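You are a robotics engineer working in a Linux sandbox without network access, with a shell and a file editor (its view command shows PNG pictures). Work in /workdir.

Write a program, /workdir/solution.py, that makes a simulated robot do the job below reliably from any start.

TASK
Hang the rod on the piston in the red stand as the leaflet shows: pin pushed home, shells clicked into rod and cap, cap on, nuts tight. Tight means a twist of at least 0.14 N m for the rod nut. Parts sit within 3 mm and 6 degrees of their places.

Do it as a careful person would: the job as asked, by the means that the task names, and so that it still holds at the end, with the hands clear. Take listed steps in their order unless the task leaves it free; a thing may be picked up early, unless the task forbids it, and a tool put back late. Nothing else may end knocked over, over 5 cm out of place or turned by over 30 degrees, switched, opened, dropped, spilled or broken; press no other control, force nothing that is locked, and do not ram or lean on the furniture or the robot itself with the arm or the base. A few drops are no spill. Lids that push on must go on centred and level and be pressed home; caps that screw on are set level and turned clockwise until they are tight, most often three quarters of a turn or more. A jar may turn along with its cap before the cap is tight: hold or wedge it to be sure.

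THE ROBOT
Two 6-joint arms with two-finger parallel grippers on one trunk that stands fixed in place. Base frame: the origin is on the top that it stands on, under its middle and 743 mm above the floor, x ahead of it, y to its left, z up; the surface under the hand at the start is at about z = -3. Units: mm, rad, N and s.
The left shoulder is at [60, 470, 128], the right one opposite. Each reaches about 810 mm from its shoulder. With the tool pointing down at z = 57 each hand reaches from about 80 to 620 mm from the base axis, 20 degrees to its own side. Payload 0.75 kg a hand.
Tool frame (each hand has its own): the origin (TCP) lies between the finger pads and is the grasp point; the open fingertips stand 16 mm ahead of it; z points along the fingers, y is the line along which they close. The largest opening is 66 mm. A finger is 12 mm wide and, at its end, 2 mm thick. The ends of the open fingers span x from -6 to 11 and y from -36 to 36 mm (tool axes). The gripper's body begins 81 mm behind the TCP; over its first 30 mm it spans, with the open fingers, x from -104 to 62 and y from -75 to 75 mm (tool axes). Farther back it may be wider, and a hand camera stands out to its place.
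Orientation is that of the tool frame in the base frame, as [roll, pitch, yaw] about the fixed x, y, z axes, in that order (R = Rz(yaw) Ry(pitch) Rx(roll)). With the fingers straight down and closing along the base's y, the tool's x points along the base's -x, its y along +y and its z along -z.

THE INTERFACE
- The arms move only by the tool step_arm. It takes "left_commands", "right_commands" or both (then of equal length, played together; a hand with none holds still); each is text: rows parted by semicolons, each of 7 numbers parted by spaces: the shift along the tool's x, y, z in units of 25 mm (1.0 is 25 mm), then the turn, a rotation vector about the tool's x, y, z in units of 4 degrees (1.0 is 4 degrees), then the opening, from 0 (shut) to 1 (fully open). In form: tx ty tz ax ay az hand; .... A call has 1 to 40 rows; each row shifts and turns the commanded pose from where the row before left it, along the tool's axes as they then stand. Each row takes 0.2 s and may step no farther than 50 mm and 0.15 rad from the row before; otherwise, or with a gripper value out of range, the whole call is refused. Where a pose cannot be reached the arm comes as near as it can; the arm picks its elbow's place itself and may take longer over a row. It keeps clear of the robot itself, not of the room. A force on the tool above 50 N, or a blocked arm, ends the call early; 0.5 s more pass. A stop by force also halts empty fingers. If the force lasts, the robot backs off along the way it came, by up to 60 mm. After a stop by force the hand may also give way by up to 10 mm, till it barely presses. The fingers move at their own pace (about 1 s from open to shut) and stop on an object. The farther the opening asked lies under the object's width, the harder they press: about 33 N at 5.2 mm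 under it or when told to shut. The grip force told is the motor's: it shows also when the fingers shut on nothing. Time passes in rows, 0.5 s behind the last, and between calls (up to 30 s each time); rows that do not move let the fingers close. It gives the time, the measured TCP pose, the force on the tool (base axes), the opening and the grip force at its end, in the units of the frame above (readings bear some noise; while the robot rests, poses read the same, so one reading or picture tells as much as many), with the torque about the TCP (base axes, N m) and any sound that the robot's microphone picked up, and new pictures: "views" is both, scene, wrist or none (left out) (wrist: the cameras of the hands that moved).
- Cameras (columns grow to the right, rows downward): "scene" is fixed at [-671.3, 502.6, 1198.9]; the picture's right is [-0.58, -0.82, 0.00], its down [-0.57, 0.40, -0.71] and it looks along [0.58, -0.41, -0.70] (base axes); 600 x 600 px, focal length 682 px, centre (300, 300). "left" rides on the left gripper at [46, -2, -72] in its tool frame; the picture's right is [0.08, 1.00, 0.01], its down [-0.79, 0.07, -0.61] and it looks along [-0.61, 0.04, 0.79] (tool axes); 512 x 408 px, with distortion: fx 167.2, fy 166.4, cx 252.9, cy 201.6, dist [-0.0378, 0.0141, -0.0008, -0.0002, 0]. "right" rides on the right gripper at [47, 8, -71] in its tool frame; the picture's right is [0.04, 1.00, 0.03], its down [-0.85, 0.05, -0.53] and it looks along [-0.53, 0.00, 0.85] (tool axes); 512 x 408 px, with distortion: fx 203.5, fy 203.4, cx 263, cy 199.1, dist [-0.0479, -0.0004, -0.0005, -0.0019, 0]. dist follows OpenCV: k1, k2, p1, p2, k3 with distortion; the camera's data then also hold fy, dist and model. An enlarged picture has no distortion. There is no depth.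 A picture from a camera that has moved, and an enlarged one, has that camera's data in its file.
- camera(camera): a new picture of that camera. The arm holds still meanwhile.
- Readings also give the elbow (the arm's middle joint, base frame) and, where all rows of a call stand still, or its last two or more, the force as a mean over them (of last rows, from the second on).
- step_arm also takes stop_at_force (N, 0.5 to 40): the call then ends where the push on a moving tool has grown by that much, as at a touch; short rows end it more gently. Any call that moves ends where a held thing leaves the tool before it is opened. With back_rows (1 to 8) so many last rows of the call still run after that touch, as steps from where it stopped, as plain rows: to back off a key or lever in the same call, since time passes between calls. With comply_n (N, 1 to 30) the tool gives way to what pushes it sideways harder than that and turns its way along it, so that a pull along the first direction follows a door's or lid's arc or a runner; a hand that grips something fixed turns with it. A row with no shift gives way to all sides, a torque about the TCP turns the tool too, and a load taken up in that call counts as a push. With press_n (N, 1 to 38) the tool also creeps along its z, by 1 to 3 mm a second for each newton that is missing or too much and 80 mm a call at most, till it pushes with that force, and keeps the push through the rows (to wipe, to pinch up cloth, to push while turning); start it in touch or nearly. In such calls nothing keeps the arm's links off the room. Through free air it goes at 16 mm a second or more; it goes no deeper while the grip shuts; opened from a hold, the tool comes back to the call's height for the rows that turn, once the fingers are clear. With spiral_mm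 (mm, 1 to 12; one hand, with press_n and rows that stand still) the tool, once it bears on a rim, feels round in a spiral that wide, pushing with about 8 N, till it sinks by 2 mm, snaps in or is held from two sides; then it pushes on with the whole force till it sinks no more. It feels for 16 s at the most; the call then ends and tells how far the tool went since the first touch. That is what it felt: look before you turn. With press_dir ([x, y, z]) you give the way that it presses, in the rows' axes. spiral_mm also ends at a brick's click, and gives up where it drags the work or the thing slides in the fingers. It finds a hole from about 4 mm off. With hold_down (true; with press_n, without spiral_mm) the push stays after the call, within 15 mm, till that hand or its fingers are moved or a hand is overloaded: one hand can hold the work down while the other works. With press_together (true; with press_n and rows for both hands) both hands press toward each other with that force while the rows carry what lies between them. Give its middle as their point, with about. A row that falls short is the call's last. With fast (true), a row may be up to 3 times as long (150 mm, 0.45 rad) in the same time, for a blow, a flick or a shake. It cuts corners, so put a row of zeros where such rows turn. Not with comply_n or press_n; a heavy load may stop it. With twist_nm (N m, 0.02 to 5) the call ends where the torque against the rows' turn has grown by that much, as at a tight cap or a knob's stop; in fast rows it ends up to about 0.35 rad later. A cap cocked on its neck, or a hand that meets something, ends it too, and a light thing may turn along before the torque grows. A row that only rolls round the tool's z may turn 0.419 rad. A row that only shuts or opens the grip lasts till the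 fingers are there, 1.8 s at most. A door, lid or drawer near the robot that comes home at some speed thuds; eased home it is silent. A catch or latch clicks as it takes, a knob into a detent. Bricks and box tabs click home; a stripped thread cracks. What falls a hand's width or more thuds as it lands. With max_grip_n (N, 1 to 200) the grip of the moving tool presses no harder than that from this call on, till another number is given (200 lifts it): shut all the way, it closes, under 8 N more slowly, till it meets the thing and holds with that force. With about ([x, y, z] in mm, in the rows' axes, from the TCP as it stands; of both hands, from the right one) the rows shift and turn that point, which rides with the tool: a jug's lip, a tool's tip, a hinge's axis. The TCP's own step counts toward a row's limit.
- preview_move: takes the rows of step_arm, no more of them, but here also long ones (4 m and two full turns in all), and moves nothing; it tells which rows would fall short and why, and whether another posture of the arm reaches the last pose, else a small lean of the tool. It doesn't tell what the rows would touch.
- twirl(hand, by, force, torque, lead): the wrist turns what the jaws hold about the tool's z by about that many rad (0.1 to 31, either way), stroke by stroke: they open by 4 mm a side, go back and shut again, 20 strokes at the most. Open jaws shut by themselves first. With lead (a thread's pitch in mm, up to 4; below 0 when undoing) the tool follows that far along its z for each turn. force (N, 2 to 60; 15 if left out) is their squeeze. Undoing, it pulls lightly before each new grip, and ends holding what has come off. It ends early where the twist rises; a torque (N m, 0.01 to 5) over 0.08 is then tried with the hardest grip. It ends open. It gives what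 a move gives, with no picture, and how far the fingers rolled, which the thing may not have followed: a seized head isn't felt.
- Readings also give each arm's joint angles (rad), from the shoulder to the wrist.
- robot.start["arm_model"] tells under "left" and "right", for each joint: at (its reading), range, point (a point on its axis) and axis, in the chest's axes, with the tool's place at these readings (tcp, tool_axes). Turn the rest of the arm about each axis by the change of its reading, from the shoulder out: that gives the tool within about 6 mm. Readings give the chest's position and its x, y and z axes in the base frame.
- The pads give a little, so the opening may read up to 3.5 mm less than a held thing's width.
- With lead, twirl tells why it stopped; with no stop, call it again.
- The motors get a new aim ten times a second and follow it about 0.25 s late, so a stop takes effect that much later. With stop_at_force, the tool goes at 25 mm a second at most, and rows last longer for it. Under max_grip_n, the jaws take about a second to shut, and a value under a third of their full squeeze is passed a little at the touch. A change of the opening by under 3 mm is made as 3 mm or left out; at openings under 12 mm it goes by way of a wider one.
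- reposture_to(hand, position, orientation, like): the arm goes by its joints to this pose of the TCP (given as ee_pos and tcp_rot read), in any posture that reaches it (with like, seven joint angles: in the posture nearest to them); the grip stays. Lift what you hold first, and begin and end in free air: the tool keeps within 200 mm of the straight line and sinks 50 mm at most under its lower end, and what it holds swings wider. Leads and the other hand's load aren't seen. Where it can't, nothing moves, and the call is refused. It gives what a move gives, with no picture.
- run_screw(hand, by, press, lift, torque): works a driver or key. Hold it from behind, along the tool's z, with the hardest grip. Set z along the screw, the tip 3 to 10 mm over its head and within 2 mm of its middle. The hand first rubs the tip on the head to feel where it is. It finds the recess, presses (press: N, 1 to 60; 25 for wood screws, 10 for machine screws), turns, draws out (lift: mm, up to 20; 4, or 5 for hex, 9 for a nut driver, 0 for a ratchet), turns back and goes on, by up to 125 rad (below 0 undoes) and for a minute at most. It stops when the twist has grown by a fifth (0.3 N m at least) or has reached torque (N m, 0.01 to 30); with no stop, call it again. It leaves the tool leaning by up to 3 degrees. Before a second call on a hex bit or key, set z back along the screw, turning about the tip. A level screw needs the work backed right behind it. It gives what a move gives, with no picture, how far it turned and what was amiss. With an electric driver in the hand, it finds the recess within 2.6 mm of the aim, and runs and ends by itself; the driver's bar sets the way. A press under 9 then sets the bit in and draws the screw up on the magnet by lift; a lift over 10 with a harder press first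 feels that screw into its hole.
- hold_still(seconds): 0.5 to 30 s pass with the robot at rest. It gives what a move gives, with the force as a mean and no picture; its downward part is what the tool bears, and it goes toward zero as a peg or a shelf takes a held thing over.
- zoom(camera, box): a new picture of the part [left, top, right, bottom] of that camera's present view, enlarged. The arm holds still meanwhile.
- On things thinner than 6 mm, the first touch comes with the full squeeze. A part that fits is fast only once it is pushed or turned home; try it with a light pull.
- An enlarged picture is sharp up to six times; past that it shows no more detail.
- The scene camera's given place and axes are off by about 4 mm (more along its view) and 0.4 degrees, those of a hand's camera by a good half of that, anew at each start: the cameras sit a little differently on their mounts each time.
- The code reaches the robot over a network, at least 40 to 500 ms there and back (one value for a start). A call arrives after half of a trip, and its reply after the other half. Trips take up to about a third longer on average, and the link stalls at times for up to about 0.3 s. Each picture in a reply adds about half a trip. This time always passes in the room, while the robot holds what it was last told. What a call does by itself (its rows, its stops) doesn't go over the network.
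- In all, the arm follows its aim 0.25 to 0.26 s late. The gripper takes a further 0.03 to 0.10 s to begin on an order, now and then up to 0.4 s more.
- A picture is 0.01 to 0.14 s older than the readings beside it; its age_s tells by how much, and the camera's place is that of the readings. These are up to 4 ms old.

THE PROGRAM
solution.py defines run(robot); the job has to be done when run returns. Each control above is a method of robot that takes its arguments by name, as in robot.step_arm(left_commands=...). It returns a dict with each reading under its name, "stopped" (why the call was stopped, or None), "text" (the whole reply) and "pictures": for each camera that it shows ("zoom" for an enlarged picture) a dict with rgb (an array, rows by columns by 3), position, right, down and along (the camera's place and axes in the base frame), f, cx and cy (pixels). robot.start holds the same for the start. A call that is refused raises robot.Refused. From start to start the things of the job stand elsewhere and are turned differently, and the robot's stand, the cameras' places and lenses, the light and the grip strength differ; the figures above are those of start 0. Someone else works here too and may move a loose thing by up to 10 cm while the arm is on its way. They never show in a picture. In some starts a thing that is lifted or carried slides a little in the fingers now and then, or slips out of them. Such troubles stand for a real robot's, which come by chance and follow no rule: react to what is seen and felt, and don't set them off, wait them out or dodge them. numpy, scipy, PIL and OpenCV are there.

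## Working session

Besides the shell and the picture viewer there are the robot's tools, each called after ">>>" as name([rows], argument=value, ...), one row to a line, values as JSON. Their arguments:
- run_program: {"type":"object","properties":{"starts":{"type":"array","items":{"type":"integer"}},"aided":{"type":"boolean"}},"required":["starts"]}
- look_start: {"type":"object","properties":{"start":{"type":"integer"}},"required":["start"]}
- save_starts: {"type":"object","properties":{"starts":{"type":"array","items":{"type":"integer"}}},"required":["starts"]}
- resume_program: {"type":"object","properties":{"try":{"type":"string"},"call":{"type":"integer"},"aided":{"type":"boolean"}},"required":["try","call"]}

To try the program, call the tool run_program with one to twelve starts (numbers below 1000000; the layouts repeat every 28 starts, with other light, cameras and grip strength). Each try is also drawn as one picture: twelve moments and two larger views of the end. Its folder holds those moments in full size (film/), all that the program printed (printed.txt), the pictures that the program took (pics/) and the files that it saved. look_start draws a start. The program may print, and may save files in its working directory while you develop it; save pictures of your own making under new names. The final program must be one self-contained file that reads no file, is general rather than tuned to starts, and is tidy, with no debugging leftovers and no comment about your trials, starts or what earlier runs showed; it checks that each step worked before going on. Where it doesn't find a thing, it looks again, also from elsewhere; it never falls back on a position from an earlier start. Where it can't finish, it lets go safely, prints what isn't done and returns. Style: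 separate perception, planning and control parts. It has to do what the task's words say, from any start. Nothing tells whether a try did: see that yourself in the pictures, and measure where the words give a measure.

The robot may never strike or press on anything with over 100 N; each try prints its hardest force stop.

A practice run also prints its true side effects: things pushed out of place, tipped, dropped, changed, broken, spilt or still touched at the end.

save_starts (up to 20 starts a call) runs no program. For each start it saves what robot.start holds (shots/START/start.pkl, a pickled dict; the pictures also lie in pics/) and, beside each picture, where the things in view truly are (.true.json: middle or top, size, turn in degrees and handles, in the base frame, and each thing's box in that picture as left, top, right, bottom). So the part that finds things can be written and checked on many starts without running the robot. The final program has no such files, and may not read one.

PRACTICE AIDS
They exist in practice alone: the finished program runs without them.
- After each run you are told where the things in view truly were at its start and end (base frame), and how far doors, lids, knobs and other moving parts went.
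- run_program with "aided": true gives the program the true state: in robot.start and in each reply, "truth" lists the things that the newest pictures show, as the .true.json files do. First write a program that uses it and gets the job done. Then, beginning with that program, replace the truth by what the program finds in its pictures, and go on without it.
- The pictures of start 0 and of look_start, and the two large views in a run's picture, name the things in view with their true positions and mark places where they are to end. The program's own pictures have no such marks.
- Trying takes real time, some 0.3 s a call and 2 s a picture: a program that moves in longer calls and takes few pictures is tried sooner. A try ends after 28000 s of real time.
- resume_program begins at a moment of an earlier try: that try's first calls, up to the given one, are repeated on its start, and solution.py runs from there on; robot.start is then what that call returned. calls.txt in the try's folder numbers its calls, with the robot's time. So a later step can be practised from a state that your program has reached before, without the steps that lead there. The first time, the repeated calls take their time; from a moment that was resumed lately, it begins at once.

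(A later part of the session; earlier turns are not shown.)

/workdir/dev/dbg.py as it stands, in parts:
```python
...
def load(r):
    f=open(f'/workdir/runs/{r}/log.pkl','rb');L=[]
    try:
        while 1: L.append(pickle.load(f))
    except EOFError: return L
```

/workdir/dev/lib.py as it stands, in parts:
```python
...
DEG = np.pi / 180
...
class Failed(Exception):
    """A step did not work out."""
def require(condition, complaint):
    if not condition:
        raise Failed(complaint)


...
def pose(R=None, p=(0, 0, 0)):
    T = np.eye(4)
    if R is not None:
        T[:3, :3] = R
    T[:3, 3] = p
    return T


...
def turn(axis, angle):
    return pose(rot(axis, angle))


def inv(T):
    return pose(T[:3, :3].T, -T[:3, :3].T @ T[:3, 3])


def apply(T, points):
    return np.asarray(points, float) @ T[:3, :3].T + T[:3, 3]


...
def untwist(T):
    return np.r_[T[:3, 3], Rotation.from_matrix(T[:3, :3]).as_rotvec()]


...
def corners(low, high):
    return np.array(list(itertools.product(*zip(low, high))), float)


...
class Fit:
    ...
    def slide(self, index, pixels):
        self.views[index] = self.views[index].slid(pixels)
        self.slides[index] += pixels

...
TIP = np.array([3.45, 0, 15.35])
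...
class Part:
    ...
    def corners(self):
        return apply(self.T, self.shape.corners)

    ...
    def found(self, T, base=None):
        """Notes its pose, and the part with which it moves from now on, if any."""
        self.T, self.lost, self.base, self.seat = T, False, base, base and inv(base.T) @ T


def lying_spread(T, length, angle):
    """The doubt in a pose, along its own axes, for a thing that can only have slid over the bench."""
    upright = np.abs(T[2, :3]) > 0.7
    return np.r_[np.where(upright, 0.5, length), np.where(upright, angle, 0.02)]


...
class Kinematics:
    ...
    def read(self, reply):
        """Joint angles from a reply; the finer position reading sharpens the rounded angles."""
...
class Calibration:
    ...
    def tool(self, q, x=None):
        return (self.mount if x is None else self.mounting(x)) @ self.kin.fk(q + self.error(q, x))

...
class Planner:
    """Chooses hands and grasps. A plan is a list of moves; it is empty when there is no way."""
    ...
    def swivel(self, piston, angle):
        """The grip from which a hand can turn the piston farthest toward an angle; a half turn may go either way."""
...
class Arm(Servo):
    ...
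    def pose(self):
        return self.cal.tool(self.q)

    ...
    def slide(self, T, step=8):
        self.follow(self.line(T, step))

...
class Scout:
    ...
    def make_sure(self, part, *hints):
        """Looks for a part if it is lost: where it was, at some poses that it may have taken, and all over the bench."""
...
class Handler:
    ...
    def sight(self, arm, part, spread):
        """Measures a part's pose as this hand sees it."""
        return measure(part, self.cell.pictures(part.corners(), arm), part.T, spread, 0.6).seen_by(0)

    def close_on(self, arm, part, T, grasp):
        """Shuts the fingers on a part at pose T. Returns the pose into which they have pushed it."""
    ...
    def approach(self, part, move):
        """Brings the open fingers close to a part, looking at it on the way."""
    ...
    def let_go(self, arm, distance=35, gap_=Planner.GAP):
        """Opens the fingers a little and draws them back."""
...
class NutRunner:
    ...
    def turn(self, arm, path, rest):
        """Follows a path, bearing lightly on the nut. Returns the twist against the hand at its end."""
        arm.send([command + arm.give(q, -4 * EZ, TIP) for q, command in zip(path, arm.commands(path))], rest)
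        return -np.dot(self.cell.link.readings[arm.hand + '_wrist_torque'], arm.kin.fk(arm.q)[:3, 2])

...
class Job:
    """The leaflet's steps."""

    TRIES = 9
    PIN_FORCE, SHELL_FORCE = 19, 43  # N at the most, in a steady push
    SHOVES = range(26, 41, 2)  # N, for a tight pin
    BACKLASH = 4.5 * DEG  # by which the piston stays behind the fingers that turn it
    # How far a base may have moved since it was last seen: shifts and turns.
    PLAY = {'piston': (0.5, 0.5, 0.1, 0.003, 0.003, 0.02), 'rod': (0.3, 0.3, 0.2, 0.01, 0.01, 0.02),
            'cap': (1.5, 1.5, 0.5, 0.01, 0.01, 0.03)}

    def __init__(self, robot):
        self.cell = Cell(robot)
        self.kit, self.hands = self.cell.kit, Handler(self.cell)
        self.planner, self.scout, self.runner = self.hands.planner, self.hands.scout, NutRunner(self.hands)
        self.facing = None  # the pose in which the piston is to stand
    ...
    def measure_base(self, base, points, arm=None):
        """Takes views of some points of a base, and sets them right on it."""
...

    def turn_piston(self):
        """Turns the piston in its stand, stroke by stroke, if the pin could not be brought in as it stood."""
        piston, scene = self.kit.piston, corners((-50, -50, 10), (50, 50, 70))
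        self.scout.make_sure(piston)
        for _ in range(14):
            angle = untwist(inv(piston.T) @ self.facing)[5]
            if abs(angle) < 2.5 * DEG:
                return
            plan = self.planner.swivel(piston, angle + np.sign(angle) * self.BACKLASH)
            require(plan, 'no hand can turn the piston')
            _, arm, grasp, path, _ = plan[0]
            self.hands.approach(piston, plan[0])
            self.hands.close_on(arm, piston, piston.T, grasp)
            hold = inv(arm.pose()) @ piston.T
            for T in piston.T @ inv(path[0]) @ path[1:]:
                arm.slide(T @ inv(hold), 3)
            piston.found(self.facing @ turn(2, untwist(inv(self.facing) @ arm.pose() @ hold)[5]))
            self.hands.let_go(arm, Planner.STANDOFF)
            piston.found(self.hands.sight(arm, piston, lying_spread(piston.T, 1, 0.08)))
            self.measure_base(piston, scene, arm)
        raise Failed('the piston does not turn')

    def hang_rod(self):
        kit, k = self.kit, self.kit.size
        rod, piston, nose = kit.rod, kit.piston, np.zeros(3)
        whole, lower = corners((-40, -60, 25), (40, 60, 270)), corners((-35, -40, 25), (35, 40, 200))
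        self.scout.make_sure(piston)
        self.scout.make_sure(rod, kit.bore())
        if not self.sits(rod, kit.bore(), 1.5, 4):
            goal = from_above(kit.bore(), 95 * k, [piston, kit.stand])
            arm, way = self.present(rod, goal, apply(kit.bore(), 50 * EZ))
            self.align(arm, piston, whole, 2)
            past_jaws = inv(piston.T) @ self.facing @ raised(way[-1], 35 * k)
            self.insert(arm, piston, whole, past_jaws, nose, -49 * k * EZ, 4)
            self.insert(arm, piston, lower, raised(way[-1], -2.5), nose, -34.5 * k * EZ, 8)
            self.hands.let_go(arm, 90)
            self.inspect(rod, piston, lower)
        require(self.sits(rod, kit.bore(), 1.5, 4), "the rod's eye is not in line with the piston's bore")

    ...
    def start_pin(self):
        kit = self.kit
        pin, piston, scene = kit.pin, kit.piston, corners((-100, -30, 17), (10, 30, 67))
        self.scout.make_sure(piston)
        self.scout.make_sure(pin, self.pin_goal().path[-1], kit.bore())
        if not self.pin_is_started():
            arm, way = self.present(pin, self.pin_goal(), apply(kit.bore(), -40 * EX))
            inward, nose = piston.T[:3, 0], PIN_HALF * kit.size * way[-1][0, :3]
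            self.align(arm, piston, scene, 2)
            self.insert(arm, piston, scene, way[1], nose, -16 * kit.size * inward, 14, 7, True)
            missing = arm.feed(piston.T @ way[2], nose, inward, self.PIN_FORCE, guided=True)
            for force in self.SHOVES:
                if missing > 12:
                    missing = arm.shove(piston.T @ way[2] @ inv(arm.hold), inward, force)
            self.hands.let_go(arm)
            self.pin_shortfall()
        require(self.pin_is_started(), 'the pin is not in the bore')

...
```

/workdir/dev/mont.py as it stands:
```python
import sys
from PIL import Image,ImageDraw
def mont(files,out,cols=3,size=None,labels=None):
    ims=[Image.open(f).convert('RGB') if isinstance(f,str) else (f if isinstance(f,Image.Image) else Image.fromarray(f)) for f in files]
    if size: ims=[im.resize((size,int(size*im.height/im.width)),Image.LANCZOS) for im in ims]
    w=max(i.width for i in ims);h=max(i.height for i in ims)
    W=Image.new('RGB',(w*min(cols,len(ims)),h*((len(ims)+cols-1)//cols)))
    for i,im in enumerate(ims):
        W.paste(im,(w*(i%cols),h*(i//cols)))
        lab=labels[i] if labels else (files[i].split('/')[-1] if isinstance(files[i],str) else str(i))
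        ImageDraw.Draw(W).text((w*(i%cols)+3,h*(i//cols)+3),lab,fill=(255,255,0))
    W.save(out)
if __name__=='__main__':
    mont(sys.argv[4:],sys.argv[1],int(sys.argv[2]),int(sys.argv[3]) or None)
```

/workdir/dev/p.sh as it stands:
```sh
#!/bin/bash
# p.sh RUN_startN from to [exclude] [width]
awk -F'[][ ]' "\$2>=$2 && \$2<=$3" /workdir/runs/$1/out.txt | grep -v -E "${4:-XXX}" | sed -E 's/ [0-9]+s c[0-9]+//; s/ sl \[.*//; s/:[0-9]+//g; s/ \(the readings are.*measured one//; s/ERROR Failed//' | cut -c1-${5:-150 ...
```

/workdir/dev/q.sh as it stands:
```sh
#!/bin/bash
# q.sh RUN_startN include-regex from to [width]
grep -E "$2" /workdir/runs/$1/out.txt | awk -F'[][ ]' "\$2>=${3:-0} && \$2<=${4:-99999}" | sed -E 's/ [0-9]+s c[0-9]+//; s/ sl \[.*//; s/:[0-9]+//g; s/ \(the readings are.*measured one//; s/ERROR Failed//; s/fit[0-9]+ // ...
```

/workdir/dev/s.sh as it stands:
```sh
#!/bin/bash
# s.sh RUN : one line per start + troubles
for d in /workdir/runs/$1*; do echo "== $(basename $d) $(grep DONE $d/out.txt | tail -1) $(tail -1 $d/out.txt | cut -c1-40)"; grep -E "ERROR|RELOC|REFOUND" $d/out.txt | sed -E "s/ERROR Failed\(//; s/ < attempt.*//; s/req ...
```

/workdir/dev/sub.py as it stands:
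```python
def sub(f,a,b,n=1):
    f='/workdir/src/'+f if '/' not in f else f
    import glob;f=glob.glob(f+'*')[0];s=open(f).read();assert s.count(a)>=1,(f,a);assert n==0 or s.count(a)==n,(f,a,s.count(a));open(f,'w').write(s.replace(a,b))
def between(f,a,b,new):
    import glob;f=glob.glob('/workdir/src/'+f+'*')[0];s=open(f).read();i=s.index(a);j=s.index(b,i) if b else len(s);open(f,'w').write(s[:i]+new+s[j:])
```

```bash
cd /workdir; dev/s.sh 042 4 170
```

```text
== 042_start104 [1963 3647s c608] DONE shell clicked into the cap [2025 3842s c698] END
[422 838s] 'the piston does not turn') turn_piston
[764 1481s] 'the piston does not turn') turn_piston
[1138 2187s] 'the piston does not turn') turn_piston
[1511 2917s] 'the piston does not turn') turn_piston
== 042_start84 [167 323s c151] DONE rod in the piston [636 1499s c426] END
[208 390s] 'the left arm stopped: stopped in row 2 (left hand): the arm was blocked; the commanded pose is now the measured one') check < send < push < feed < start_pin
[217 422s] 'the robot refused reposture_to: it found no way there; nothing moved') call < traverse < travel < acquire < fetch < present < start_pin
[223 432s] 'the robot refused reposture_to: it found no way there; nothing moved') call < traverse < travel < acquire < fetch < present < start_pin
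[244 474s] 'the left arm cannot move straight there') line < slide < hover < insert < start_pin
== 042_start85 [175 333s c149] DONE rod in the piston [424 783s c215] END
[206 380s] 'the piston is not where it should be') measure < measure_base < align < insert < start_pin
[225 407s] REFOUND piston [382.48 69.73 44.01] [ 0.01 -0. 1. ]
[229 430s] 'the robot refused reposture_to: it found no way there; nothing moved') call < traverse < travel < acquire < fetch < present < start_pin
[233 436s] 'the robot refused reposture_to: it found no way there; nothing moved') call < traverse < travel < acquire < fetch < present < start_pin
== 042_start86 [1247 2240s c274] DONE pin checked [1250 2256s c274] END
[189 395s] 'the robot refused reposture_to: it found no way there; nothing moved') call < traverse < travel < acquire < fetch < present < start_pin
[193 402s] 'the robot refused reposture_to: it found no way there; nothing moved') call < traverse < travel < acquire < fetch < present < start_pin
[197 408s] 'the robot refused reposture_to: it found no way there; nothing moved') call < traverse < travel < acquire < fetch < present < start_pin
[217 452s] RELOCATED pin [370.41 -27.18 9.29]
== 042_start87 [175 328s c161] DONE rod in the piston [1512 3774s c830] END
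[213 389s] 'the left arm stopped: stopped in row 3 (left hand): the arm was blocked; the commanded pose is now the measured one') check < send < push < feed < start_pin
[243 434s] 'the left arm stopped: stopped in row 3 (left hand): the arm was blocked; the commanded pose is now the measured one') check < send < push < feed < start_pin
[270 474s] 'the left arm stopped: stopped in row 3 (left hand): the arm was blocked; the commanded pose is now the measured one') check < send < push < feed < start_pin
[283 500s] 'the piston is not where it should be') measure < measure_base < align < start_pin
== 042_start88 [1099 2126s c261] DONE pin checked [1102 2140s c261] END
[199 433s] 'the piston is not where it should be') measure < measure_base < align < insert < start_pin
[225 491s] REFOUND piston [191.51 -9.76 47.64] [-0. -0. 1.]
[399 767s] 'the shell is not where it should be') measure < sight < approach < pick < acquire < fetch < present < lay_shell < fit_shell < <lambda>
[421 802s] REFOUND shell [ 222.8 -381.9 12.3] [ 0. -0. 1.]
== 042_start89 [1111 1783s c262] DONE pin checked [1114 1798s c262] END
[275 445s] 'the pin catches on the piston') insert < start_pin
[281 465s] 'the left arm stopped: stopped in row 6 (left hand): the force on the tool passed its limit at 53 N (the readings are from after the stop); the commanded pose 
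[311 511s] REFOUND pin [123.8 -7.38 39.68] [-0.03 0.83 0.55]
== 042_start91 [1175 2204s c290] DONE pin checked [1178 2217s c291] END
[319 596s] RELOCATED shell [ 298.93 -193.41 -0.99]
[350 648s] RELOCATED shell [390.7 20. 2.35]
[362 675s] 'the shell is not where it should be') measure < sight < approach < pick < acquire < fetch < present < lay_shell < fit_shell < <lambda>
[388 725s] REFOUND shell [468.56 47.9 0.16] [ 0. -0.06 1. ]
== 042_start92 [1130 1925s c265] DONE pin checked [1134 1942s c266] END
[410 690s] REFOUND shell [292.37 -31.46 9.24] [-0. 0. 1.]
== 042_start93 [2660 5450s c676] DONE pin checked [2664 5464s c676] END
[418 914s] 'the piston does not turn') turn_piston
[767 1611s] 'the piston does not turn') turn_piston
[1132 2394s] 'the piston does not turn') turn_piston
[1507 3170s] 'the piston does not turn') turn_piston
== 042_start94 [976 1712s c253] DONE pin checked [978 1722s c253] END
[627 1017s] 'the right arm cannot move straight there') line < slide < let_go < stroke < start_nut < <lambda>
== 042_start95 [185 322s c151] DONE rod in the piston [606 1133s c302] END
[303 450s] 'the right arm stopped: out of reach') check < send < push < feed < insert < start_pin
[308 458s] 'the right arm stopped: out of reach') check < send < follow < traverse < travel < acquire < fetch < present < start_pin
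[311 464s] 'the right arm stopped: out of reach') check < send < follow < traverse < travel < acquire < fetch < present < start_pin
[316 481s] 'the right arm stopped: out of reach') check < send < follow < traverse < travel < acquire < fetch < present < start_pin
```

```bash
cd /workdir; dev/p.sh 042_start84 167 250 '>>|measure_base stand|CHECK' 150 | head -48
```

```text
[167] fit19 measure_base piston sc 0.57 [256, 164, 150] [ 0.09 0.07 -0.02 -0.02 -0.01 0.08]
[167] fit20 inspect rod sc 0.56 [224, 191, 305] [-0.02 -0.1 0.05 0. 0.06 -0.1 ]
[167] inspect rod in piston [ 0.03 0.08 40.4 0.27 0.01 -0.09]
[167]    TRUTH rod[ 0 -1 72] y-180 t0
[167] DONE rod in the piston
[168] travel left [-0.8 -0.28 2.37 -0.21 1.2 -0.78] [179. 299. 89.]
[172] fit21 sight pin sc 0.41 [154, 139] [-0.23 0.24 -0.36 -0.03 -1.5 0.07]
[172] fit22 sight pin sc 0.43 [154, 135] [-0.26 0.2 -0.6 0.27 -2.27 0.07]
[172] fit23 sight pin sc 0.43 [154, 134] [-0.03 0.02 -0.1 0.01 -0.29 -0. ]
[172] fit24 sight pin sc 0.43 [154, 135] [-0.33 0.22 -0.73 2.5 -2.6 0.1 ]
[172] fit25 sight pin sc 0.44 [154, 134] [ 0.02 -0. -0.01 0.35 -0.07 0.03]
[175] fit26 sight pin sc 0.57 [152, 143] [-0.03 -0.1 0.01 -0.14 0.02 -0.05]
[177] settle left 1 err [-0.25 0.49 0.03] deg 0.39
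[179] push left 2 missing 0.21 e 0.00 err [-0.02 -0.35 0.19] deg 0.18 F [3.1, -2.1, -1.3]
[180] grip pin left dw -1.30
[184] travel left [-1.59 0.31 2.26 -0.49 -0.52 1.9 ] [ 81. -12. 43.]
[187] travel right [ 1.91 0.09 2.17 -1.09 0.88 -2.68] [ 79. -79. 98.]
[192] fit28 measure_base piston sc 0.50 [266, 263, 105] [ 0.14 -0.14 0.02 0.03 -0.02 0.13]
[192] fit29 align pin sc 0.54 [152, 195, 50] [-0.14 -1.1 -0.11 -0.67 0.55 -0.24]
[192] align pin in piston [ -62.53 0.49 39.32 1.01 -88.68 -156.32] w 17.10
[194] settle left 1 err [-24.08 -3.36 -1.11] deg 3.33
[197] fit31 measure_base piston sc 0.51 [181, 228, 77] [ 0.15 -0.32 0. 0.03 0.01 0.89]
[197] fit32 align pin sc 0.49 [87, 190] [-0.24 0.02 0.35 -0.06 1.86 -0.06]
[197] align pin in piston [-57.91 -0.17 39.94 0.4 88.1 153.69] w 17.10
[199] settle left 1 err [-23.38 -1.96 -0.46] deg 3.33
[199] push left 0 missing -7.79 e 0.00 err [-7.81 -2.12 -0.44] deg 3.33 F [-19.2, 11.1, 6.6]
[208] ('the left arm stopped: stopped in row 2 (left hand): the arm was blocked; the commanded pose is now the measured one') check < send < push < fe
[208]    TRUTH rod[ 0  0 73] y180 t0 pin[-58  -1   3] y266 t89
[215] travel right [-0.01 -0.35 1.45 0.02 1.85 -0.01] [ 310. -469. 369.]
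[217] ('the robot refused reposture_to: it found no way there; nothing moved') call < traverse < travel < acquire < fetch < present < start_pin < atte
[217]    TRUTH rod[ 0  0 73] y180 t0 pin[-58  -1   3] y266 t89
[223] ('the robot refused reposture_to: it found no way there; nothing moved') call < traverse < travel < acquire < fetch < present < start_pin < atte
[223]    TRUTH rod[ 0  0 73] y180 t0 pin[-58  -1   3] y266 t89
[232] travel left [-1.59 0.32 2.26 2.62 0.51 -1.21] [ 81. -11. 42.]
[235] travel right [ 2.17 0.26 2.07 -1.22 1.18 0.46] [ 9. -76. 100.]
[239] fit34 measure_base piston sc 0.48 [265, 209, 104] [-0.63 0.48 -0.01 -0.13 -0.05 -0.31]
[239] fit35 align pin sc 0.54 [194, 203, 52] [0.17 0.79 0.31 0.27 0.93 0.04]
[239] align pin in piston [ -62.86 1.83 39.62 5.07 -88.05 -155.15] w 17.10
[241] settle left 1 err [-19.55 -2.87 -0.68] deg 2.45
[244] fit37 measure_base piston sc 0.55 [168, 212, 46] [ 0.46 -0.16 0.06 0.07 0.1 0.34]
[244] fit38 align pin sc 0.49 [79, 161] [ 0.06 -0.75 -0.02 0.06 2.39 0.08]
[244] align pin in piston [-54.15 -0.31 39.36 -1.5 89.28 154.8 ] w 17.10
[244] ('the left arm cannot move straight there') line < slide < hover < insert < start_pin < attempt
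[244]    TRUTH rod[ 0 -1 72] y180 t0 pin[-54  -1   2] y267 t88
[249] travel right [ 0. -0.35 1.45 0. 1.85 -0. ] [ 311. -468. 368.]
[250] travel left [-1.58 0.32 2.25 2.61 0.52 -1.21] [ 91. -14. 44.]
```

```bash
cd /workdir; dev/p.sh 042_start85 185 226 '>>|CHECK' 130 | head -24;  dev/p.sh 042_start88 185 200 '>>|CHECK' 130 | head -24
```

```text
[187] settle right 3 err [0.19 0.47 0.22] deg 0.34
[189] push right 2 missing -0.43 e 0.00 err [-1.47 -1.44 -0.68] deg 0.51 F [-3.9, -5.1, 0.2]
[190] grip pin right dw -0.98
[194] travel right [ 0.71 0.96 1. -1.99 -0.92 -0.11] [458. 55. 41.]
[196] travel left [-0.33 0.4 1.84 -1.25 1.03 -0.59] [438. 170. 85.]
[201] fit35 measure_base stand sc 0.43 [10, 303, 229] [ 0.03 -0.02 0.02 -0.02 0.01 0. ]
[201] fit36 measure_base piston sc 0.52 [93, 189, 162] [ 0.06 0.11 0.01 -0.01 -0.17 -0.12]
[201] fit37 align pin sc 0.48 [192, 200, 204] [ 0.11 0.26 0.92 -1.42 1.39 0.72]
[201] align pin in piston [-66.42 2.94 39.69 -61.17 1.75 0.02] w 18.60
[203] settle right 1 err [ 25.75 -10.87 4.8 ] deg 3.20
[206] fit38 measure_base stand sc 0.48 [40, 293, 240] [ 0.03 -0.04 -0.02 -0.01 0.01 0.02]
[206] fit39 measure_base piston sc 0.21 [85, 186, 147] [ 1.11 0.52 0.04 -0.13 0.14 -1.25]
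[206] fit40 measure_base piston sc 0.24 [84, 221, 151] [ 2.2 0.28 0.13 -0.02 0.17 -0.55]
[206] fit41 measure_base piston sc 0.24 [82, 221, 152] [ 0.17 0. 0.02 -0. -0. -0.14]
[206] fit42 measure_base piston sc 0.22 [81, 208, 291] [ 1.75 -0.55 0.39 -0.35 0.84 -1.14]
[206] fit43 measure_base piston sc 0.23 [79, 208, 292] [ 0.01 -0.09 0.02 -0.03 0.07 -0.14]
[206] ('the piston is not where it should be') measure < measure_base < align < insert < start_pin < attempt
[206]    TRUTH rod[-4  0 78] y180 t3 pin[ 63 -12   6] y-90 t91
[210] travel left [-0.84 0.04 1.9 -0.06 0.75 -1.01] [350. 132. 142.]
[214] travel left [-1.14 0.61 0.91 0.34 1.69 -0.52] [333. 30. 167.]
[217] travel left [-0.69 0.28 1.49 -0.35 1.22 1.19] [386. 120. 156.]
[220] travel left [-0.77 0.52 1.07 -0.19 1.58 2.52] [393. 94. 160.]
[225] fit44 confirm piston sc 0.51 [212, 99, 155] [ 0.38 -0.54 0.05 -0.11 -0.2 -0.73]
[225] fit45 confirm piston sc 0.51 [212, 99, 155] [ 0.01 -0.02 0.01 -0. -0. -0. ]
[187] travel left [-1.48 0.28 2.29 -0.09 -0.43 -1.45] [119. 1. 48.]
[189] travel right [ 1.65 -0.01 2.51 -2.44 0.52 0.94] [104. -70. 90.]
[194] fit23 measure_base stand sc 0.49 [10, 320, 200] [-0.02 0.01 -0.03 -0.01 -0.02 -0.04]
[194] fit24 measure_base piston sc 0.56 [113, 277, 48] [-0.2 -0.11 0.01 0.12 -0.01 0.25]
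[194] fit25 align pin sc 0.49 [196, 145, 138] [-0.5 0.09 -0.34 1.03 -0.02 0.16]
[194] align pin in piston [ -64.95 -0.5 40.42 -0.07 -91.18 -154.97] w 17.60
[196] settle left 1 err [-25.41 -3.27 -0.74] deg 3.54
[199] fit26 measure_base stand sc 0.48 [15, 319, 196] [-0.01 0.02 -0.03 -0.01 -0.02 -0.04]
[199] fit27 measure_base piston sc 0.19 [115, 231, 49] [-0.18 0.46 0.04 -0.06 -0.08 0.4 ]
[199] fit28 measure_base piston sc 0.16 [118, 231, 55] [-0.28 2.03 0.11 0.3 -0. -0.84]
[199] fit29 measure_base piston sc 0.15 [119, 231, 55] [0.04 0.19 0.03 0.05 0.05 0.01]
[199] fit30 measure_base piston sc 0.15 [118, 239, 65] [-0.6 1.98 0.36 0.24 0.35 2.43]
[199] fit31 measure_base piston sc 0.15 [117, 237, 64] [-0.13 0.01 0. 0.02 -0. 0.27]
[199] ('the piston is not where it should be') measure < measure_base < align < insert < start_pin < attempt
[199]    TRUTH rod[ 6 -1 74] y-180 t5 pin[-61   1   1] y-275 t90
```

```bash
cd /workdir; cd dev; cat > /tmp/p.py <<'E'
from sub import *
sub('36',"-16 * kit.size * inward","16 * kit.size * inward")
E
PYTHONPATH=.:$PYTHONPATH python3 /tmp/p.py; cat > t27.py <<'E'
"""true piston yaw over a run, and hand yaw at grips"""
from dbg import *
r=sys.argv[1];c=pickle.load(open(f'/workdir/runs/{r}/ck_1.pkl','rb'))[0].cell;last=None;o=[];w={}
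for n,i,k,x in load(r):
    if i>int(sys.argv[2]):break
    if n=='step_arm':
        a=c.arms['right_commands' in k];shut=x[a.hand+'_width']<8;T=inv(c.kit.stand.T)@a.cal.tool(a.kin.read(x));tip=apply(T,TIP)
        ang=np.arctan2(tip[1],tip[0])/DEG
        if shut: w.setdefault('a',ang);w['b']=ang;w['l']=np.arccos(-T[2,2])/DEG;w['h']=a.hand[0]
        elif w: o.append('%s%d:%.0f>%.0f'%(w['h'],w['l'],w['a'],w['b']));w={}
    for t in x.get('truth') or []:
        if t['name'].endswith('piston') and (last is None or abs(t['yaw']-last)>.5): last=t['yaw'];o.append('[%s]'%t['yaw'])
print(*o)
E
PYTHONPATH=.:$PYTHONPATH python3 t27.py 042_start93 700;  cd ..; dev/q.sh 042_start93 'sight' 60 700 | awk 'NR%3==0{printf "%s ", $NF}'; echo; cd dev; PYTHONPATH=.:$PYTHONPATH python3 t27.py 042_start104 600; cd ..;dev/q.sh 042_start104 'sight' 60 600 | awk 'NR%3==0{printf "%s ", $NF}'
```

```text
[177.0] [163.0] [168.0] [174.0] [-180.0] [-174.0] [-169.0] [-163.0] [-158.0] l50:98>136 [-163.0] [-157.0] [-152.0] [-146.0] [-140.0] [-134.0] [-129.0] l40:110>144 [-128.0] [-132.0] [-127.0] [-121.0] [-116.0] [-110.0] l40:117>140 [-109.0] [-114.0] [-109.0] [-103.0] [-98.0] l40:135>151 [-93.0] [-87.0] [-83.0] r20:-157>-145 [-77.0] [-71.0] [-66.0] [-60.0] [-54.0] [-49.0] r40:-141>-113 [-40.0] [-39.0] [-32.0] [-24.0] [-19.0] [-14.0] [-9.0] [-4.0] [2.0] r61:-142>-109 [-2.0] [-7.0] [-12.0] l50:108>99 [-6.0] [-2.0] [3.0] [7.0] r50:-117>-103 [1.0] [-4.0] [-9.0] [-14.0] l50:118>103 [-9.0] [-4.0] [2.0] [7.0] r50:-118>-102 [1.0] [-4.0] [-9.0] [-14.0] l50:118>103 [-9.0] [-4.0] [2.0] [7.0] r50:-118>-102 [0.0] [-5.0] [-9.0] [-14.0] [-15.0] l50:118>103 [-9.0] [-4.0] [2.0] [7.0] r50:-120>-103 [0.0] [-5.0] [-9.0] [-14.0] l40:117>104 [-9.0] [-3.0] [2.0] [7.0] r50:-120>-104 [1.0] [-4.0] [-8.0] [-13.0] l40:116>102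 [-7.0] [-2.0] [3.0] [7.0] r50:-118>-102 [3.0] [-2.0] [-7.0] [-12.0] l40:117>102 [-7.0] [-2.0] [2.0] [6.0] [7.0] r50:-116>-102 [0.0] [-5.0] [-10.0] [-15.0] l39:118>104 [-10.0] [-4.0] [1.0] [6.0] r50:-120>-103 [1.0] [-4.0] [-8.0] [-13.0] l40:117>102 [-7.0] [-2.0] [2.0] [8.0] r50:-119>-103 [7.0]
-13.33] -4.38] -3.49] -5.31] ] 5.54] 10.96] -0.19] 0.14] -0.25] 0.14] -0.29] 0.18] -0.26] 0.23] -0.14] 0.04] -0.14] 0.04] -0.15] 0.09] -0.13] 0.01] ] 0.06] -0.14] 
[-179.0] [173.0] [178.0] [-176.0] [-170.0] [-165.0] [-159.0] [-154.0] l49:96>130 [-155.0] [-150.0] [-144.0] [-138.0] [-132.0] l29:119>143 [-135.0] [-130.0] [-125.0] [-119.0] [-114.0] [-108.0] l30:118>146 [-109.0] [-104.0] [-99.0] [-93.0] l40:135>151 [-91.0] [-86.0] [-80.0] [-75.0] [-70.0] [-64.0] [-59.0] [-53.0] [-48.0] [-42.0] r40:-156>-107 [-37.0] [-32.0] [-26.0] [-20.0] [-15.0] [-10.0] [-5.0] r30:-147>-115 [1.0] [6.0] [12.0] r50:-115>-104 [7.0] [1.0] [-4.0] [-9.0] l50:122>105 [-4.0] [2.0] [6.0] [11.0] r50:-119>-103 [7.0] [3.0] [-2.0] [-7.0] l50:118>103 [-3.0] [2.0] [5.0] [10.0] [11.0] r50:-115>-102 [5.0] [1.0] [-5.0] [-9.0] l50:119>104 [-8.0] [-2.0] [3.0] [8.0] [12.0] r50:-120>-105 [7.0] [1.0] [-4.0] [-9.0] l50:120>104 [-3.0] [2.0] [7.0] [12.0] r50:-120>-105 [6.0] [1.0] [-4.0] [-9.0] l39:120>104 [-4.0] [1.0] [6.0] [11.0] r50:-119>-104 [4.0] [0.0] [-5.0] [-10.0] l39:119>104 [-5.0] [0.0] [5.0] [10.0] r50:-119>-103 [5.0] [0.0] [-4.0] [-9.0] l40:118>104 [-3.0] [2.0] [7.0] [11.0] r50:-119>-104
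] -1.07] -3.19] -1.75] ] 5.12] 6.12] -5.93] 5.57] -3.99] 4.65] -5.31] 6.67] -6.02] 6.48] -6.12] 5.26] -6.55] 4.51] -5.36] 5.85] 
```

```bash
cd /workdir/dev; cat > t27.py <<'E'
"""true piston yaw change at closing / opening"""
from dbg import *
for r in sys.argv[1:]:
  last=None;o=[];W={'left':66,'right':66};n_=0
  for n,i,k,x in load(r):
    if i>520:break
    y=[t['yaw'] for t in x.get('truth') or [] if t['name'].endswith('piston')]
    if n=='step_arm' and y and last is not None:
        h='right' if 'right_commands' in k else 'left';w=x[h+'_width'];d=(y[0]-last+180)%360-180
        if w<8<W[h]:o.append('close%+.0f'%d)
        elif w>8>W[h]:o.append('open%+.0f'%d)
        elif w>8 and abs(d)>.5:o.append('free%+.0f'%d)
        W[h]=w
    if y:last=y[0]
  print(*o)
E
PYTHONPATH=.:$PYTHONPATH python3 t27.py 042_start93 042_start104
```

```text
close-14 open+0 close-5 open+1 close-4 open+1 close-5 open+0 close+0 open+0 close+6 open+0 free+9 free+1 close+7 open+0 close-4 open+0 close+6 open+0 close-6 open+0 close+5 open+0 close-6 open+0 close+5 open+0 close-7 open+0 close+6 open+0 close-7 open+0 close+5 open+0 close-6 open+0
close-8 open+0 close-1 open+0 close-3 open+0 close-1 open+0 close+2 open+0 close+5 open+0 close+6 open+0 close-5 open+0 close+5 open+0 close-4 open+0 close+4 open+0 close-6 open+1 close+6 open+0 close-5 open+0 close+6 open+0 close-6 open+0 close+5 open+0 close-7 open+0
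```

```bash
cd /workdir/dev; cat > /tmp/p.py <<'E'
from sub import *
between('36',"    def turn_piston(self):","    def hang_rod",'''    def turn_piston(self):
        """Turns the piston in its stand, stroke by stroke, if the pin could not be brought in as it stood.

        Shutting the fingers turns it by some degrees, so it is measured anew in each grip.
        """
        piston, hands = self.kit.piston, self.hands

        def remaining():
            return untwist(inv(piston.T) @ self.facing)[5]

        self.scout.make_sure(piston)
        for _ in range(14):
            if abs(remaining()) < 2.5 * DEG:
                return
            plan = self.planner.swivel(piston, remaining() + 6 * DEG * np.sign(remaining()))
            require(plan, 'no hand can turn the piston')
            _, arm, grasp, path, _ = plan[0]
            hands.approach(piston, plan[0])
            hands.close_on(arm, piston, piston.T, grasp)
            piston.found(hands.sight(arm, piston, lying_spread(piston.T, 1, 0.1)))
            hold, angle = inv(piston.T) @ arm.pose(), min(remaining(), untwist(inv(path[0]) @ path[-1])[5], key=abs)
            for step in np.linspace(0, angle, len(path))[1:]:
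                arm.slide(piston.T @ turn(2, step) @ hold, 3)
            piston.found(self.facing @ turn(2, angle - remaining()))
            hands.let_go(arm, Planner.STANDOFF)
            piston.found(hands.sight(arm, piston, lying_spread(piston.T, 1, 0.05)))
            self.measure_base(piston, corners((-50, -50, 10), (50, 50, 70)), arm)
        raise Failed('the piston does not turn')

''')
sub('36',"    BACKLASH = 4.5 * DEG  # by which the piston stays behind the fingers that turn it\n","")
E
PYTHONPATH=.:$PYTHONPATH python3 /tmp/p.py; cd ..; dev/q.sh 042_start104 'ERROR|DONE|RELOC|REF' 1520 3000 190 | head -24
```

```text
[1565] DONE piston's bore within reach
[1605] ('the right arm stopped: stopped in row 6 (right hand): the held thing left the tool; the commanded pose is now the measured one') check < send < follow < traverse < travel < acquire 
[1630] REFOUND rod [208.88 191.51 5.05] [-1. -0. -0.]
[1736] DONE rod in the piston
[1788] DONE pin started
[1819] DONE pin pushed home
[1875] ('the right arm stopped: out of reach') check < send < follow < traverse < travel < travel < reach_for < press_shell < fit_shell < <lambda> < attempt
[1895] DONE shell clicked into the rod
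[1963] DONE shell clicked into the cap
[1980] ('the right arm stopped: stopped in row 10 (right hand): the held thing left the tool; the commanded pose is now the measured one') check < send < follow < slide < pick < acquire < fe
[2006] REFOUND cap [131.1 79.98 47.74] [ 0.05 -1. 0. ]
[2006] ('no hand can bring the cap to its place') require < fetch < present < put_cap < attempt
[2008] ('no hand can bring the cap to its place') require < fetch < present < put_cap < attempt
[2010] ('no hand can bring the cap to its place') require < fetch < present < put_cap < attempt
[2012] ('no hand can bring the cap to its place') require < fetch < present < put_cap < attempt
[2014] ('no hand can bring the cap to its place') require < fetch < present < put_cap < attempt
[2016] ('no hand can bring the cap to its place') require < fetch < present < put_cap < attempt
[2018] ('no hand can bring the cap to its place') require < fetch < present < put_cap < attempt
[2020] ('no hand can bring the cap to its place') require < fetch < present < put_cap < attempt
[2022] ('a step keeps failing') attempt < run
```

```bash
cd /workdir; dev/p.sh 042_start104 1963 2006 '>>|CHECK' 170 | head -34; cat src/14_search.py
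```

```text
[1963] fit363 measure_base cap sc 0.50 [253, 335] [ 0.2 0.23 0.08 -0.14 0.2 -0.02]
[1963] fit364 inspect shell sc 0.66 [118, 175] [ 0.36 -0.14 -0.85 -0.07 0.18 -0.1 ]
[1963] inspect shell in cap [ -0.26 0.2 0.54 0.57 -0.47 -179.99]
[1963]    TRUTH rod[-1 -1 80] y0 t1 pin[0 0 3] y-90 t90 shell[ -1  -2 125] y0 t1
[1963] DONE shell clicked into the cap
[1964] travel left [ 0. -0.35 1.46 -0. 1.85 0. ] [321. 468. 369.]
[1965] travel right [ 1.05 0.5 1.33 0.06 1.27 -1.93] [298. -44. 83.]
[1969] fit365 sight cap sc 0.50 [310, 357] [-0.18 0.15 0.11 -0.05 -0.2 -0.06]
[1972] fit366 sight cap sc 0.47 [295, 364] [ 0.26 0.03 0.14 -0.03 0.05 0.09]
[1976] settle right 3 err [-0.69 0.3 -0.73] deg 0.44
[1978] push right 2 missing -2.58 e 0.50 err [-1.07 -2.21 -2.58] deg 0.73 F [-4.6, -7.5, 0.5]
[1979] grip cap right dw -0.01
[1980] ('the right arm stopped: stopped in row 10 (right hand): the held thing left the tool; the commanded pose is now the measured one') check < send < follow < slide <
[1980]    TRUTH rod[-1 -1 80] y0 t1 pin[0 0 3] y-90 t90 shell[ -1  -2 125] y0 t1
[1987] travel right [ 0.81 -0.05 2.14 0.72 0.69 2.58] [ 264. -132. 116.]
[1992] travel right [ 1.39 0.42 1.13 -0.27 1.62 2.09] [201. -22. 193.]
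[1995] travel right [0.56 0.53 1.28 0.73 1.61 2.03] [ 369. -125. 134.]
[1998] travel right [ 1.13 0.07 1.83 -0.02 0.9 1.57] [251. -88. 137.]
[2002] fit367 confirm cap sc 0.51 [396, 385] [ 0.05 0.07 -0.08 0.35 0.41 0.07]
[2002] fit368 confirm cap sc 0.51 [396, 385] [ 0. 0. -0.02 -0. 0.01 -0. ]
[2003] fit369 confirm cap sc 0.81 [152] [ 1.2 -0.32 -0.23 0.03 -0.24 -3.12]
[2003] fit370 confirm cap sc 0.82 [151] [ 0.13 -0.13 -0.01 -0. -0. -0.68]
[2004] fit371 confirm cap sc 0.62 [112] [-0.4 0.08 -0.26 -0.51 0.34 -0.04]
[2004] fit372 confirm cap sc 0.62 [112] [-0.03 0.02 -0.02 -0.02 0. -0. ]
[2006] fit373 confirm cap sc 0.07 [374, 291] [-0.26 0.94 -0.07 -0.62 -3.92 1.86]
[2006] fit374 confirm cap sc 0.07 [380, 286] [-0.21 -0.66 0.2 -0.46 -0.2 0.56]
[2006] REFOUND cap [131.1 79.98 47.74] [ 0.05 -1. 0. ]
[2006] ('no hand can bring the cap to its place') require < fetch < present < put_cap < attempt
[2006]    TRUTH rod[-1 -1 80] y0 t1 pin[0 0 3] y-90 t90 shell[ -1  -2 125] y0 t1

class Search:
    """Combs the bench for a part, by the level edges on which several views agree."""

    CELL, LAYER, SECTORS = 2, 3, 12  # mm a cell, mm between heights, directions of edges

    def __init__(self, bench, views):
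        self.bench, self.views, self.layers = bench, views, {}
        self.size = tuple(n // self.CELL for n in bench.SIZE)
        self.fields = [self.field(view) for view in views]

    def cells(self, points):
        return (np.asarray(points)[..., :2] - self.bench.CORNER + 0.5) / self.CELL - 0.5

    def points(self, cells):
        return self.bench.points((np.asarray(cells) + 0.5) * self.CELL - 0.5)

    def field(self, view):
        """A view from above: its edges as doubled-angle vectors times its weight, and that weight."""
        image = blur(self.bench.flatten(view, np.sqrt(view.rgb + np.float32(10))), 0.7)
        gx, gy = cv2.Sobel(image, -1, 1, 0), cv2.Sobel(image, -1, 0, 1)
        field = cv2.resize(np.dstack([(gx * gx - gy * gy).sum(2), 2 * (gx * gy).sum(2)]), self.size)
        weight = cv2.erode(cv2.resize(self.bench.sharpness(view), self.size), np.ones((3, 3)))
        coarse = cv2.resize(weight, None, fx=0.2, fy=0.2) > 0
        coarse[coarse] = ~view.hidden(self.points(np.argwhere(coarse)[:, ::-1] * 5 + 2) + 10 * EZ)
        weight *= cv2.resize(coarse.astype(np.float32), self.size)
        usual = np.percentile(norm(field[weight > 0]), 80) if weight.any() else 1
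        return np.dstack([field * (weight / (norm(field) + np.float32(usual)))[..., None], weight])

    def layer(self, index):
        """For each direction, how surely there is an edge in each cell at one height."""
        if index not in self.layers:
            total = 0
            for view, field in zip(self.views, self.fields):
                share = index * self.LAYER / (view.T[2, 3] - self.bench.z)
                shrink = np.column_stack([np.eye(2) * (1 - share), self.cells(view.T[:3, 3]) * share])
                total = total + cv2.warpAffine(field, shrink, self.size)
            mean = total[..., :2] / (total[..., 2:] + np.float32(0.1))
            turns = np.arange(self.SECTORS, dtype=np.float32) * np.float32(2 * np.pi / self.SECTORS)
            maps = [np.maximum(mean[..., 0] * np.cos(a) + mean[..., 1] * np.sin(a) - 0.3 * norm(mean), 0) for a in turns]
            self.layers[index] = [cv2.convertScaleAbs(m + cv2.dilate(m, None), alpha=180) for m in maps]
        return self.layers[index]

    def stencil(self, shape, T):
        """Level edge points, with their directions, that show from above when a body has pose T."""
        shown = []
        for x, y in hexagon(200):
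            eye = apply(inv(T), (x, y, 500))
            edges = shape.facing(eye)
            shown.append(edges[~shape.blocks(edges[:, 0], eye), :2])
        edges = np.concatenate(shown)
        points, tangents = apply(T, edges[:, 0]), edges[:, 1] @ T[:3, :3].T
        level = np.flatnonzero((np.abs(tangents[:, 2]) < 0.8) & (points[:, 2] < 66))
        chosen = np.random.default_rng(0).choice(level, 120)
        return points[chosen], np.arctan2(tangents[chosen, 1], tangents[chosen, 0])

    def sweep(self, part, rest, window):
        """For each cell of a window, the best likeness to a part lying there, and the turn that gives it."""
        points, headings = self.stencil(part.shape, rest)
        radius = norm(points[:, :2]).max()
        repeats = sum((rest @ twin @ inv(rest))[2, 2] > 0.99 for twin in part.twins)
        low, high = window
        best, turns = np.zeros((2, *(high - low)[::-1]), np.float32)
        for angle in np.linspace(0, 2 * np.pi / repeats, int(1.5 * radius / repeats) + 1, endpoint=False):
            offsets = np.round(points @ rot(2, angle).T / [self.CELL, self.CELL, self.LAYER]).astype(int)
            sectors = np.round((headings + angle + np.pi / 2) / np.pi * self.SECTORS).astype(int) % self.SECTORS
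            likeness = np.zeros(best.shape, np.uint16)
            for offset, sector in zip(offsets, sectors):
                (x0, y0), (x1, y1) = np.maximum(low + offset[:2], 0), np.minimum(high + offset[:2], self.size)
                x, y = low + offset[:2]
                likeness[y0 - y:y1 - y, x0 - x:x1 - x] += self.layer(offset[2])[sector][y0:y1, x0:x1]
            turns[likeness > best] = angle
            best = np.maximum(best, likeness)
        return best / 255 / len(points), turns

    def taken(self, bodies, height):
        """The cells in which some bodies, given as (shape, pose), reach through a height."""
        mask = np.zeros(self.size[::-1], np.uint8)
        for shape, T in bodies:
            for low, high in shape.boxes:
                points = apply(T, corners(low - 2, high + 2))
                if points[:, 2].min() < self.bench.z + height < points[:, 2].max():
                    cv2.fillConvexPoly(mask, cv2.convexHull(np.round(self.cells(points)).astype(np.int32)), 1)
        return mask > 0

    def guesses(self, part, rests, bodies, near, reach, count):
        """The likeliest (likeness, pose) of a part within reach of a place."""
        window = np.clip(self.cells(np.add(near[:2], [[-reach], [reach]])), [[0, 0], [9, 9]],
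                         np.subtract(self.size, [[9], [0]])).astype(int)
        (x0, y0), (x1, y1) = window
        found, covered = [], 0
        if part.extent > 400:
            covered = cv2.resize(grow(grow(self.bench.bare, -25), 50).astype(np.uint8), self.size)
        for rest in rests:
            likeness, turns = self.sweep(part, rest, window)
            barred = self.taken(bodies, apply(rest, part.shape.middle)[2]) | (covered > 0)
            if apply(rest, part.shape.corners)[:, 2].min() > 1:
                barred |= ~self.taken(bodies, 6)
            likeness[barred[y0:y1, x0:x1]] = 0
            for _ in range(count):
                _, peak, _, cell = cv2.minMaxLoc(likeness)
                found.append((peak, pose(rot(2, turns[cell[::-1]]), self.points(window[0] + cell)) @ rest))
                cv2.circle(likeness, cell, int(4 + part.extent / 12), 0, -1)
        return sorted(found, key=lambda guess: -guess[0])[:count]

    def best_views(self, part, T, count):
        """The views that show most of a part at pose T."""
        column, row = np.clip(self.cells(apply(T, part.outline)), 0, np.subtract(self.size, 1)).astype(int).T
        weights = np.array([field[row, column, 2].mean() for field in self.fields])
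        return [self.views[i] for i in np.argsort(-weights)[:count] if weights[i] > 0]

    def candidates(self, part, rests, bodies, near=(0, 0), reach=2000, count=8, growth=1e-5):
        """Fits of a part that lies in one of some ways beside other bodies, the likeliest first.

        growth is the doubt in its size.
        """
        rated = []
        for likeness, T in self.guesses(part, rests, bodies, near, reach, count):
            spread = np.r_[np.maximum(lying_spread(T, 2.5, 0.06), np.repeat([1, 0], 3)), growth]
            fit = Fit(part.shape, self.best_views(part, T, 5 + int(part.extent / 100)), T, spread, 0.5)
            rated.append((likeness + merit(part, fit) - 0.3 * buried(fit, bodies), fit))
        return [fit for _, fit in sorted(rated, key=lambda pair: -pair[0])]
```

```bash
cd /workdir; cat src/12_edges.py; python3 dev/mont.py /tmp/m.png 1 900 runs/042_start104/fit366.jpg runs/042_start104/fit370.jpg
```

```text
FAINT, CLEAR, SURE = 0.2, 0.26, 0.45  # scores of a fit that may be right, can be used, and leaves no doubt


class EdgeSearch:
    """Contours that a view shows near a body's edges, and how those edges move with the body's pose."""

    def __init__(self, fit, index):
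        view, T = fit.views[index], fit.T
        points, tangents = fit.shape.seen(view, T)
        self.index, self.points, self.count = index, points, len(points)
        if not self.count:
            return
        arms = (points - fit.pivot) * fit.size
        world = apply(T, fit.pivot + arms)
        self.uv = view.project(world)
        lens = np.stack([view.project(world + 0.01 * axis) - self.uv for axis in T[:3, :3].T], axis=2) / 0.01
        along = np.einsum('nij,nj->ni', lens, tangents)
        self.normals = unit(along) @ np.array([[0, 1], [-1, 0]])
        across = np.einsum('ni,nij->nj', self.normals, lens)
        self.J = np.column_stack([across, np.cross(arms, across), np.sum(arms * across, axis=1)])
        self.pixel = np.median(view.pixel_size(world))
        self.length = np.minimum(norm(along) * self.pixel, 1)
        reach = 2.5 * norm(self.J @ fit.doubt).mean() + (0.4 + 2.5 * fit.slack) / self.pixel
        self.find_contours(view, int(np.clip(reach, 3, 70)) + 2)

    def find_contours(self, view, reach):
        """Keeps the four best contours across each edge point: their offsets in pixels and their strengths."""
        steps = np.arange(-reach, reach + 1)
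        grid = (self.uv[:, None] + steps[:, None] * self.normals[:, None]).astype(np.float32)
        field = cv2.remap(view.contours(), grid, None, cv2.INTER_LINEAR)
        u, v = self.normals.T[..., None]
        profile = np.sqrt(np.maximum(field[..., 0] * (u * u - v * v) + field[..., 1] * 2 * u * v, 0))
        a, b, c = profile[:, :-2], profile[:, 1:-1], profile[:, 2:]
        peaks = np.where((b > a) & (b >= c), b, 0)
        best = np.argsort(-peaks * np.exp(-(steps[1:-1] / reach) ** 2), axis=1)[:, :4]
        offsets = steps[1:-1] + np.clip((c - a) / np.maximum(4 * b - 2 * a - 2 * c, 1e-6), -0.5, 0.5)
        self.offsets, peaks = np.take_along_axis(offsets, best, 1), np.take_along_axis(peaks, best, 1)
        self.strengths = peaks ** 2 / (peaks ** 2 + 1) * (0.6 + 0.4 * peaks / (peaks + 4))

    def support(self, moves, width):
        """How well each contour suits edges moved by so many pixels."""
        return self.strengths * np.exp(-0.5 * ((self.offsets - moves[..., None]) / width) ** 2)

    def rate(self, moves, width):
        """Summed support for many sets of moves."""
        table = self.support(np.arange(-80, 81)[:, None], max(width / self.pixel, 1)).max(-1) * self.length
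        rows = np.clip(moves + 80.5, 0, 160).astype(int)
        return table[rows, np.arange(self.count)].sum(1)


class Fit:
    """The pose at which a body's edges lie on the contours of some views.

    The spread gives the doubt in the first guess: three shifts and three turns, along the body's
    axes and about a pivot, and its size. Each view may itself be off by slack mm; the views come
    back set right. The score is the share of the edges that were found.
    """

    def __init__(self, shape, views, T, spread, slack=0.3, pivot=None):
        self.shape, self.views, self.slack = shape, list(views), slack
        self.pivot = shape.middle if pivot is None else np.asarray(pivot, float)
        self.spread = np.r_[spread, 1e-5][:7]
        self.x, self.doubt, self.slides = np.zeros(7), np.diag(self.spread), np.zeros((len(views), 2))
        self.T, self.size, self.score, self.count = T, 1., 0., 0
        for stage in (self.explore, self.explore, self.register, self.refine, self.refine):
            searches = [EdgeSearch(self, index) for index in range(len(views))]
            self.searches = [s for s in searches if s.count >= 8]
            if not self.searches:
                return
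            self.x = self.x + stage()
            self.T = T @ shift(self.pivot) @ twist(self.x) @ shift(-self.pivot)
            self.size = 1 + self.x[6]

    def explore(self):
        """Random search that closes in on the best supported pose."""
        random = np.random.default_rng(0)
        mean, root, length = np.zeros(7), self.doubt, sum(s.length.sum() for s in self.searches)
        for _ in range(4):
            trials = mean + random.standard_normal((300, 7)) @ root.T
            width = max(0.3 * np.mean([norm(s.J @ root).mean() * s.pixel for s in self.searches]), self.slack)
            merit = sum(s.rate(trials @ s.J.T, width) for s in self.searches) / length
            best = trials[np.argsort(0.004 * norm((self.x + trials) / self.spread) ** 2 - merit)[:20]]
            mean = np.average(best, axis=0, weights=1 / np.arange(1, 21))
            root = np.linalg.cholesky(np.cov(best.T) * 0.8 + root @ root.T * 0.06)
        self.doubt = np.linalg.cholesky(root @ root.T + self.doubt @ self.doubt.T * 0.04)
        return mean

    def register(self):
        """Slides each view on its own to where it suits the body best."""
        grid = np.mgrid[-2.5:2.6:0.25, -2.5:2.6:0.25].reshape(2, -1).T
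        for s in self.searches:
            slides = grid * self.slack / s.pixel
            merit = s.rate(slides @ s.normals.T, 0.3) / s.length.sum() - 0.006 * norm(grid) ** 2
            self.slide(s.index, slides[np.argmax(merit)])
        return np.zeros(7)

    def slide(self, index, pixels):
        self.views[index] = self.views[index].slid(pixels)
        self.slides[index] += pixels

    def seen_by(self, index):
        """The body's pose if one of the views was right all along."""
        view = self.views[index]
        return shift(view.T[:3, :2] @ view.offset * view.pixel_size(apply(self.T, self.pivot))) @ self.T

    def refine(self):
        """Least squares on the nearest contours."""
        so_far = np.concatenate([self.x] + [self.slides[s.index] for s in self.searches])
        n = len(so_far)
        prior = 1 / np.r_[self.spread, np.repeat([self.slack / s.pixel for s in self.searches], 2)] ** 2
        step = np.zeros(n)
        for width in (2.5, 2.5, 1.8, 1.3, 1, 1):
            H, g, found = np.diag(prior), -prior * so_far, 0
            for i, s in enumerate(self.searches):
                J = np.pad(s.J, ((0, 0), (0, n - 7)))
                J[:, 7 + 2 * i:9 + 2 * i] = s.normals
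                noise = np.hypot(0.6, 0.12 / s.pixel)
                support = s.support(J @ step, width * noise)
                offsets = s.offsets[np.arange(s.count), support.argmax(1)]
                s.found = support.max(1) * s.length
                weighted = J.T * s.found * min(1, 60 / s.count) / noise ** 2
                H, g, found = H + weighted @ J, g + weighted @ offsets, found + s.found.sum()
            step = np.linalg.solve(H, g)
        for s, pixels in zip(self.searches, step[7:].reshape(-1, 2)):
            self.slide(s.index, pixels)
        self.count = sum(s.length.sum() for s in self.searches)
        self.score = found / self.count
        self.doubt = np.linalg.cholesky(np.linalg.inv(H)[:7, :7])
        return step[:7]
```

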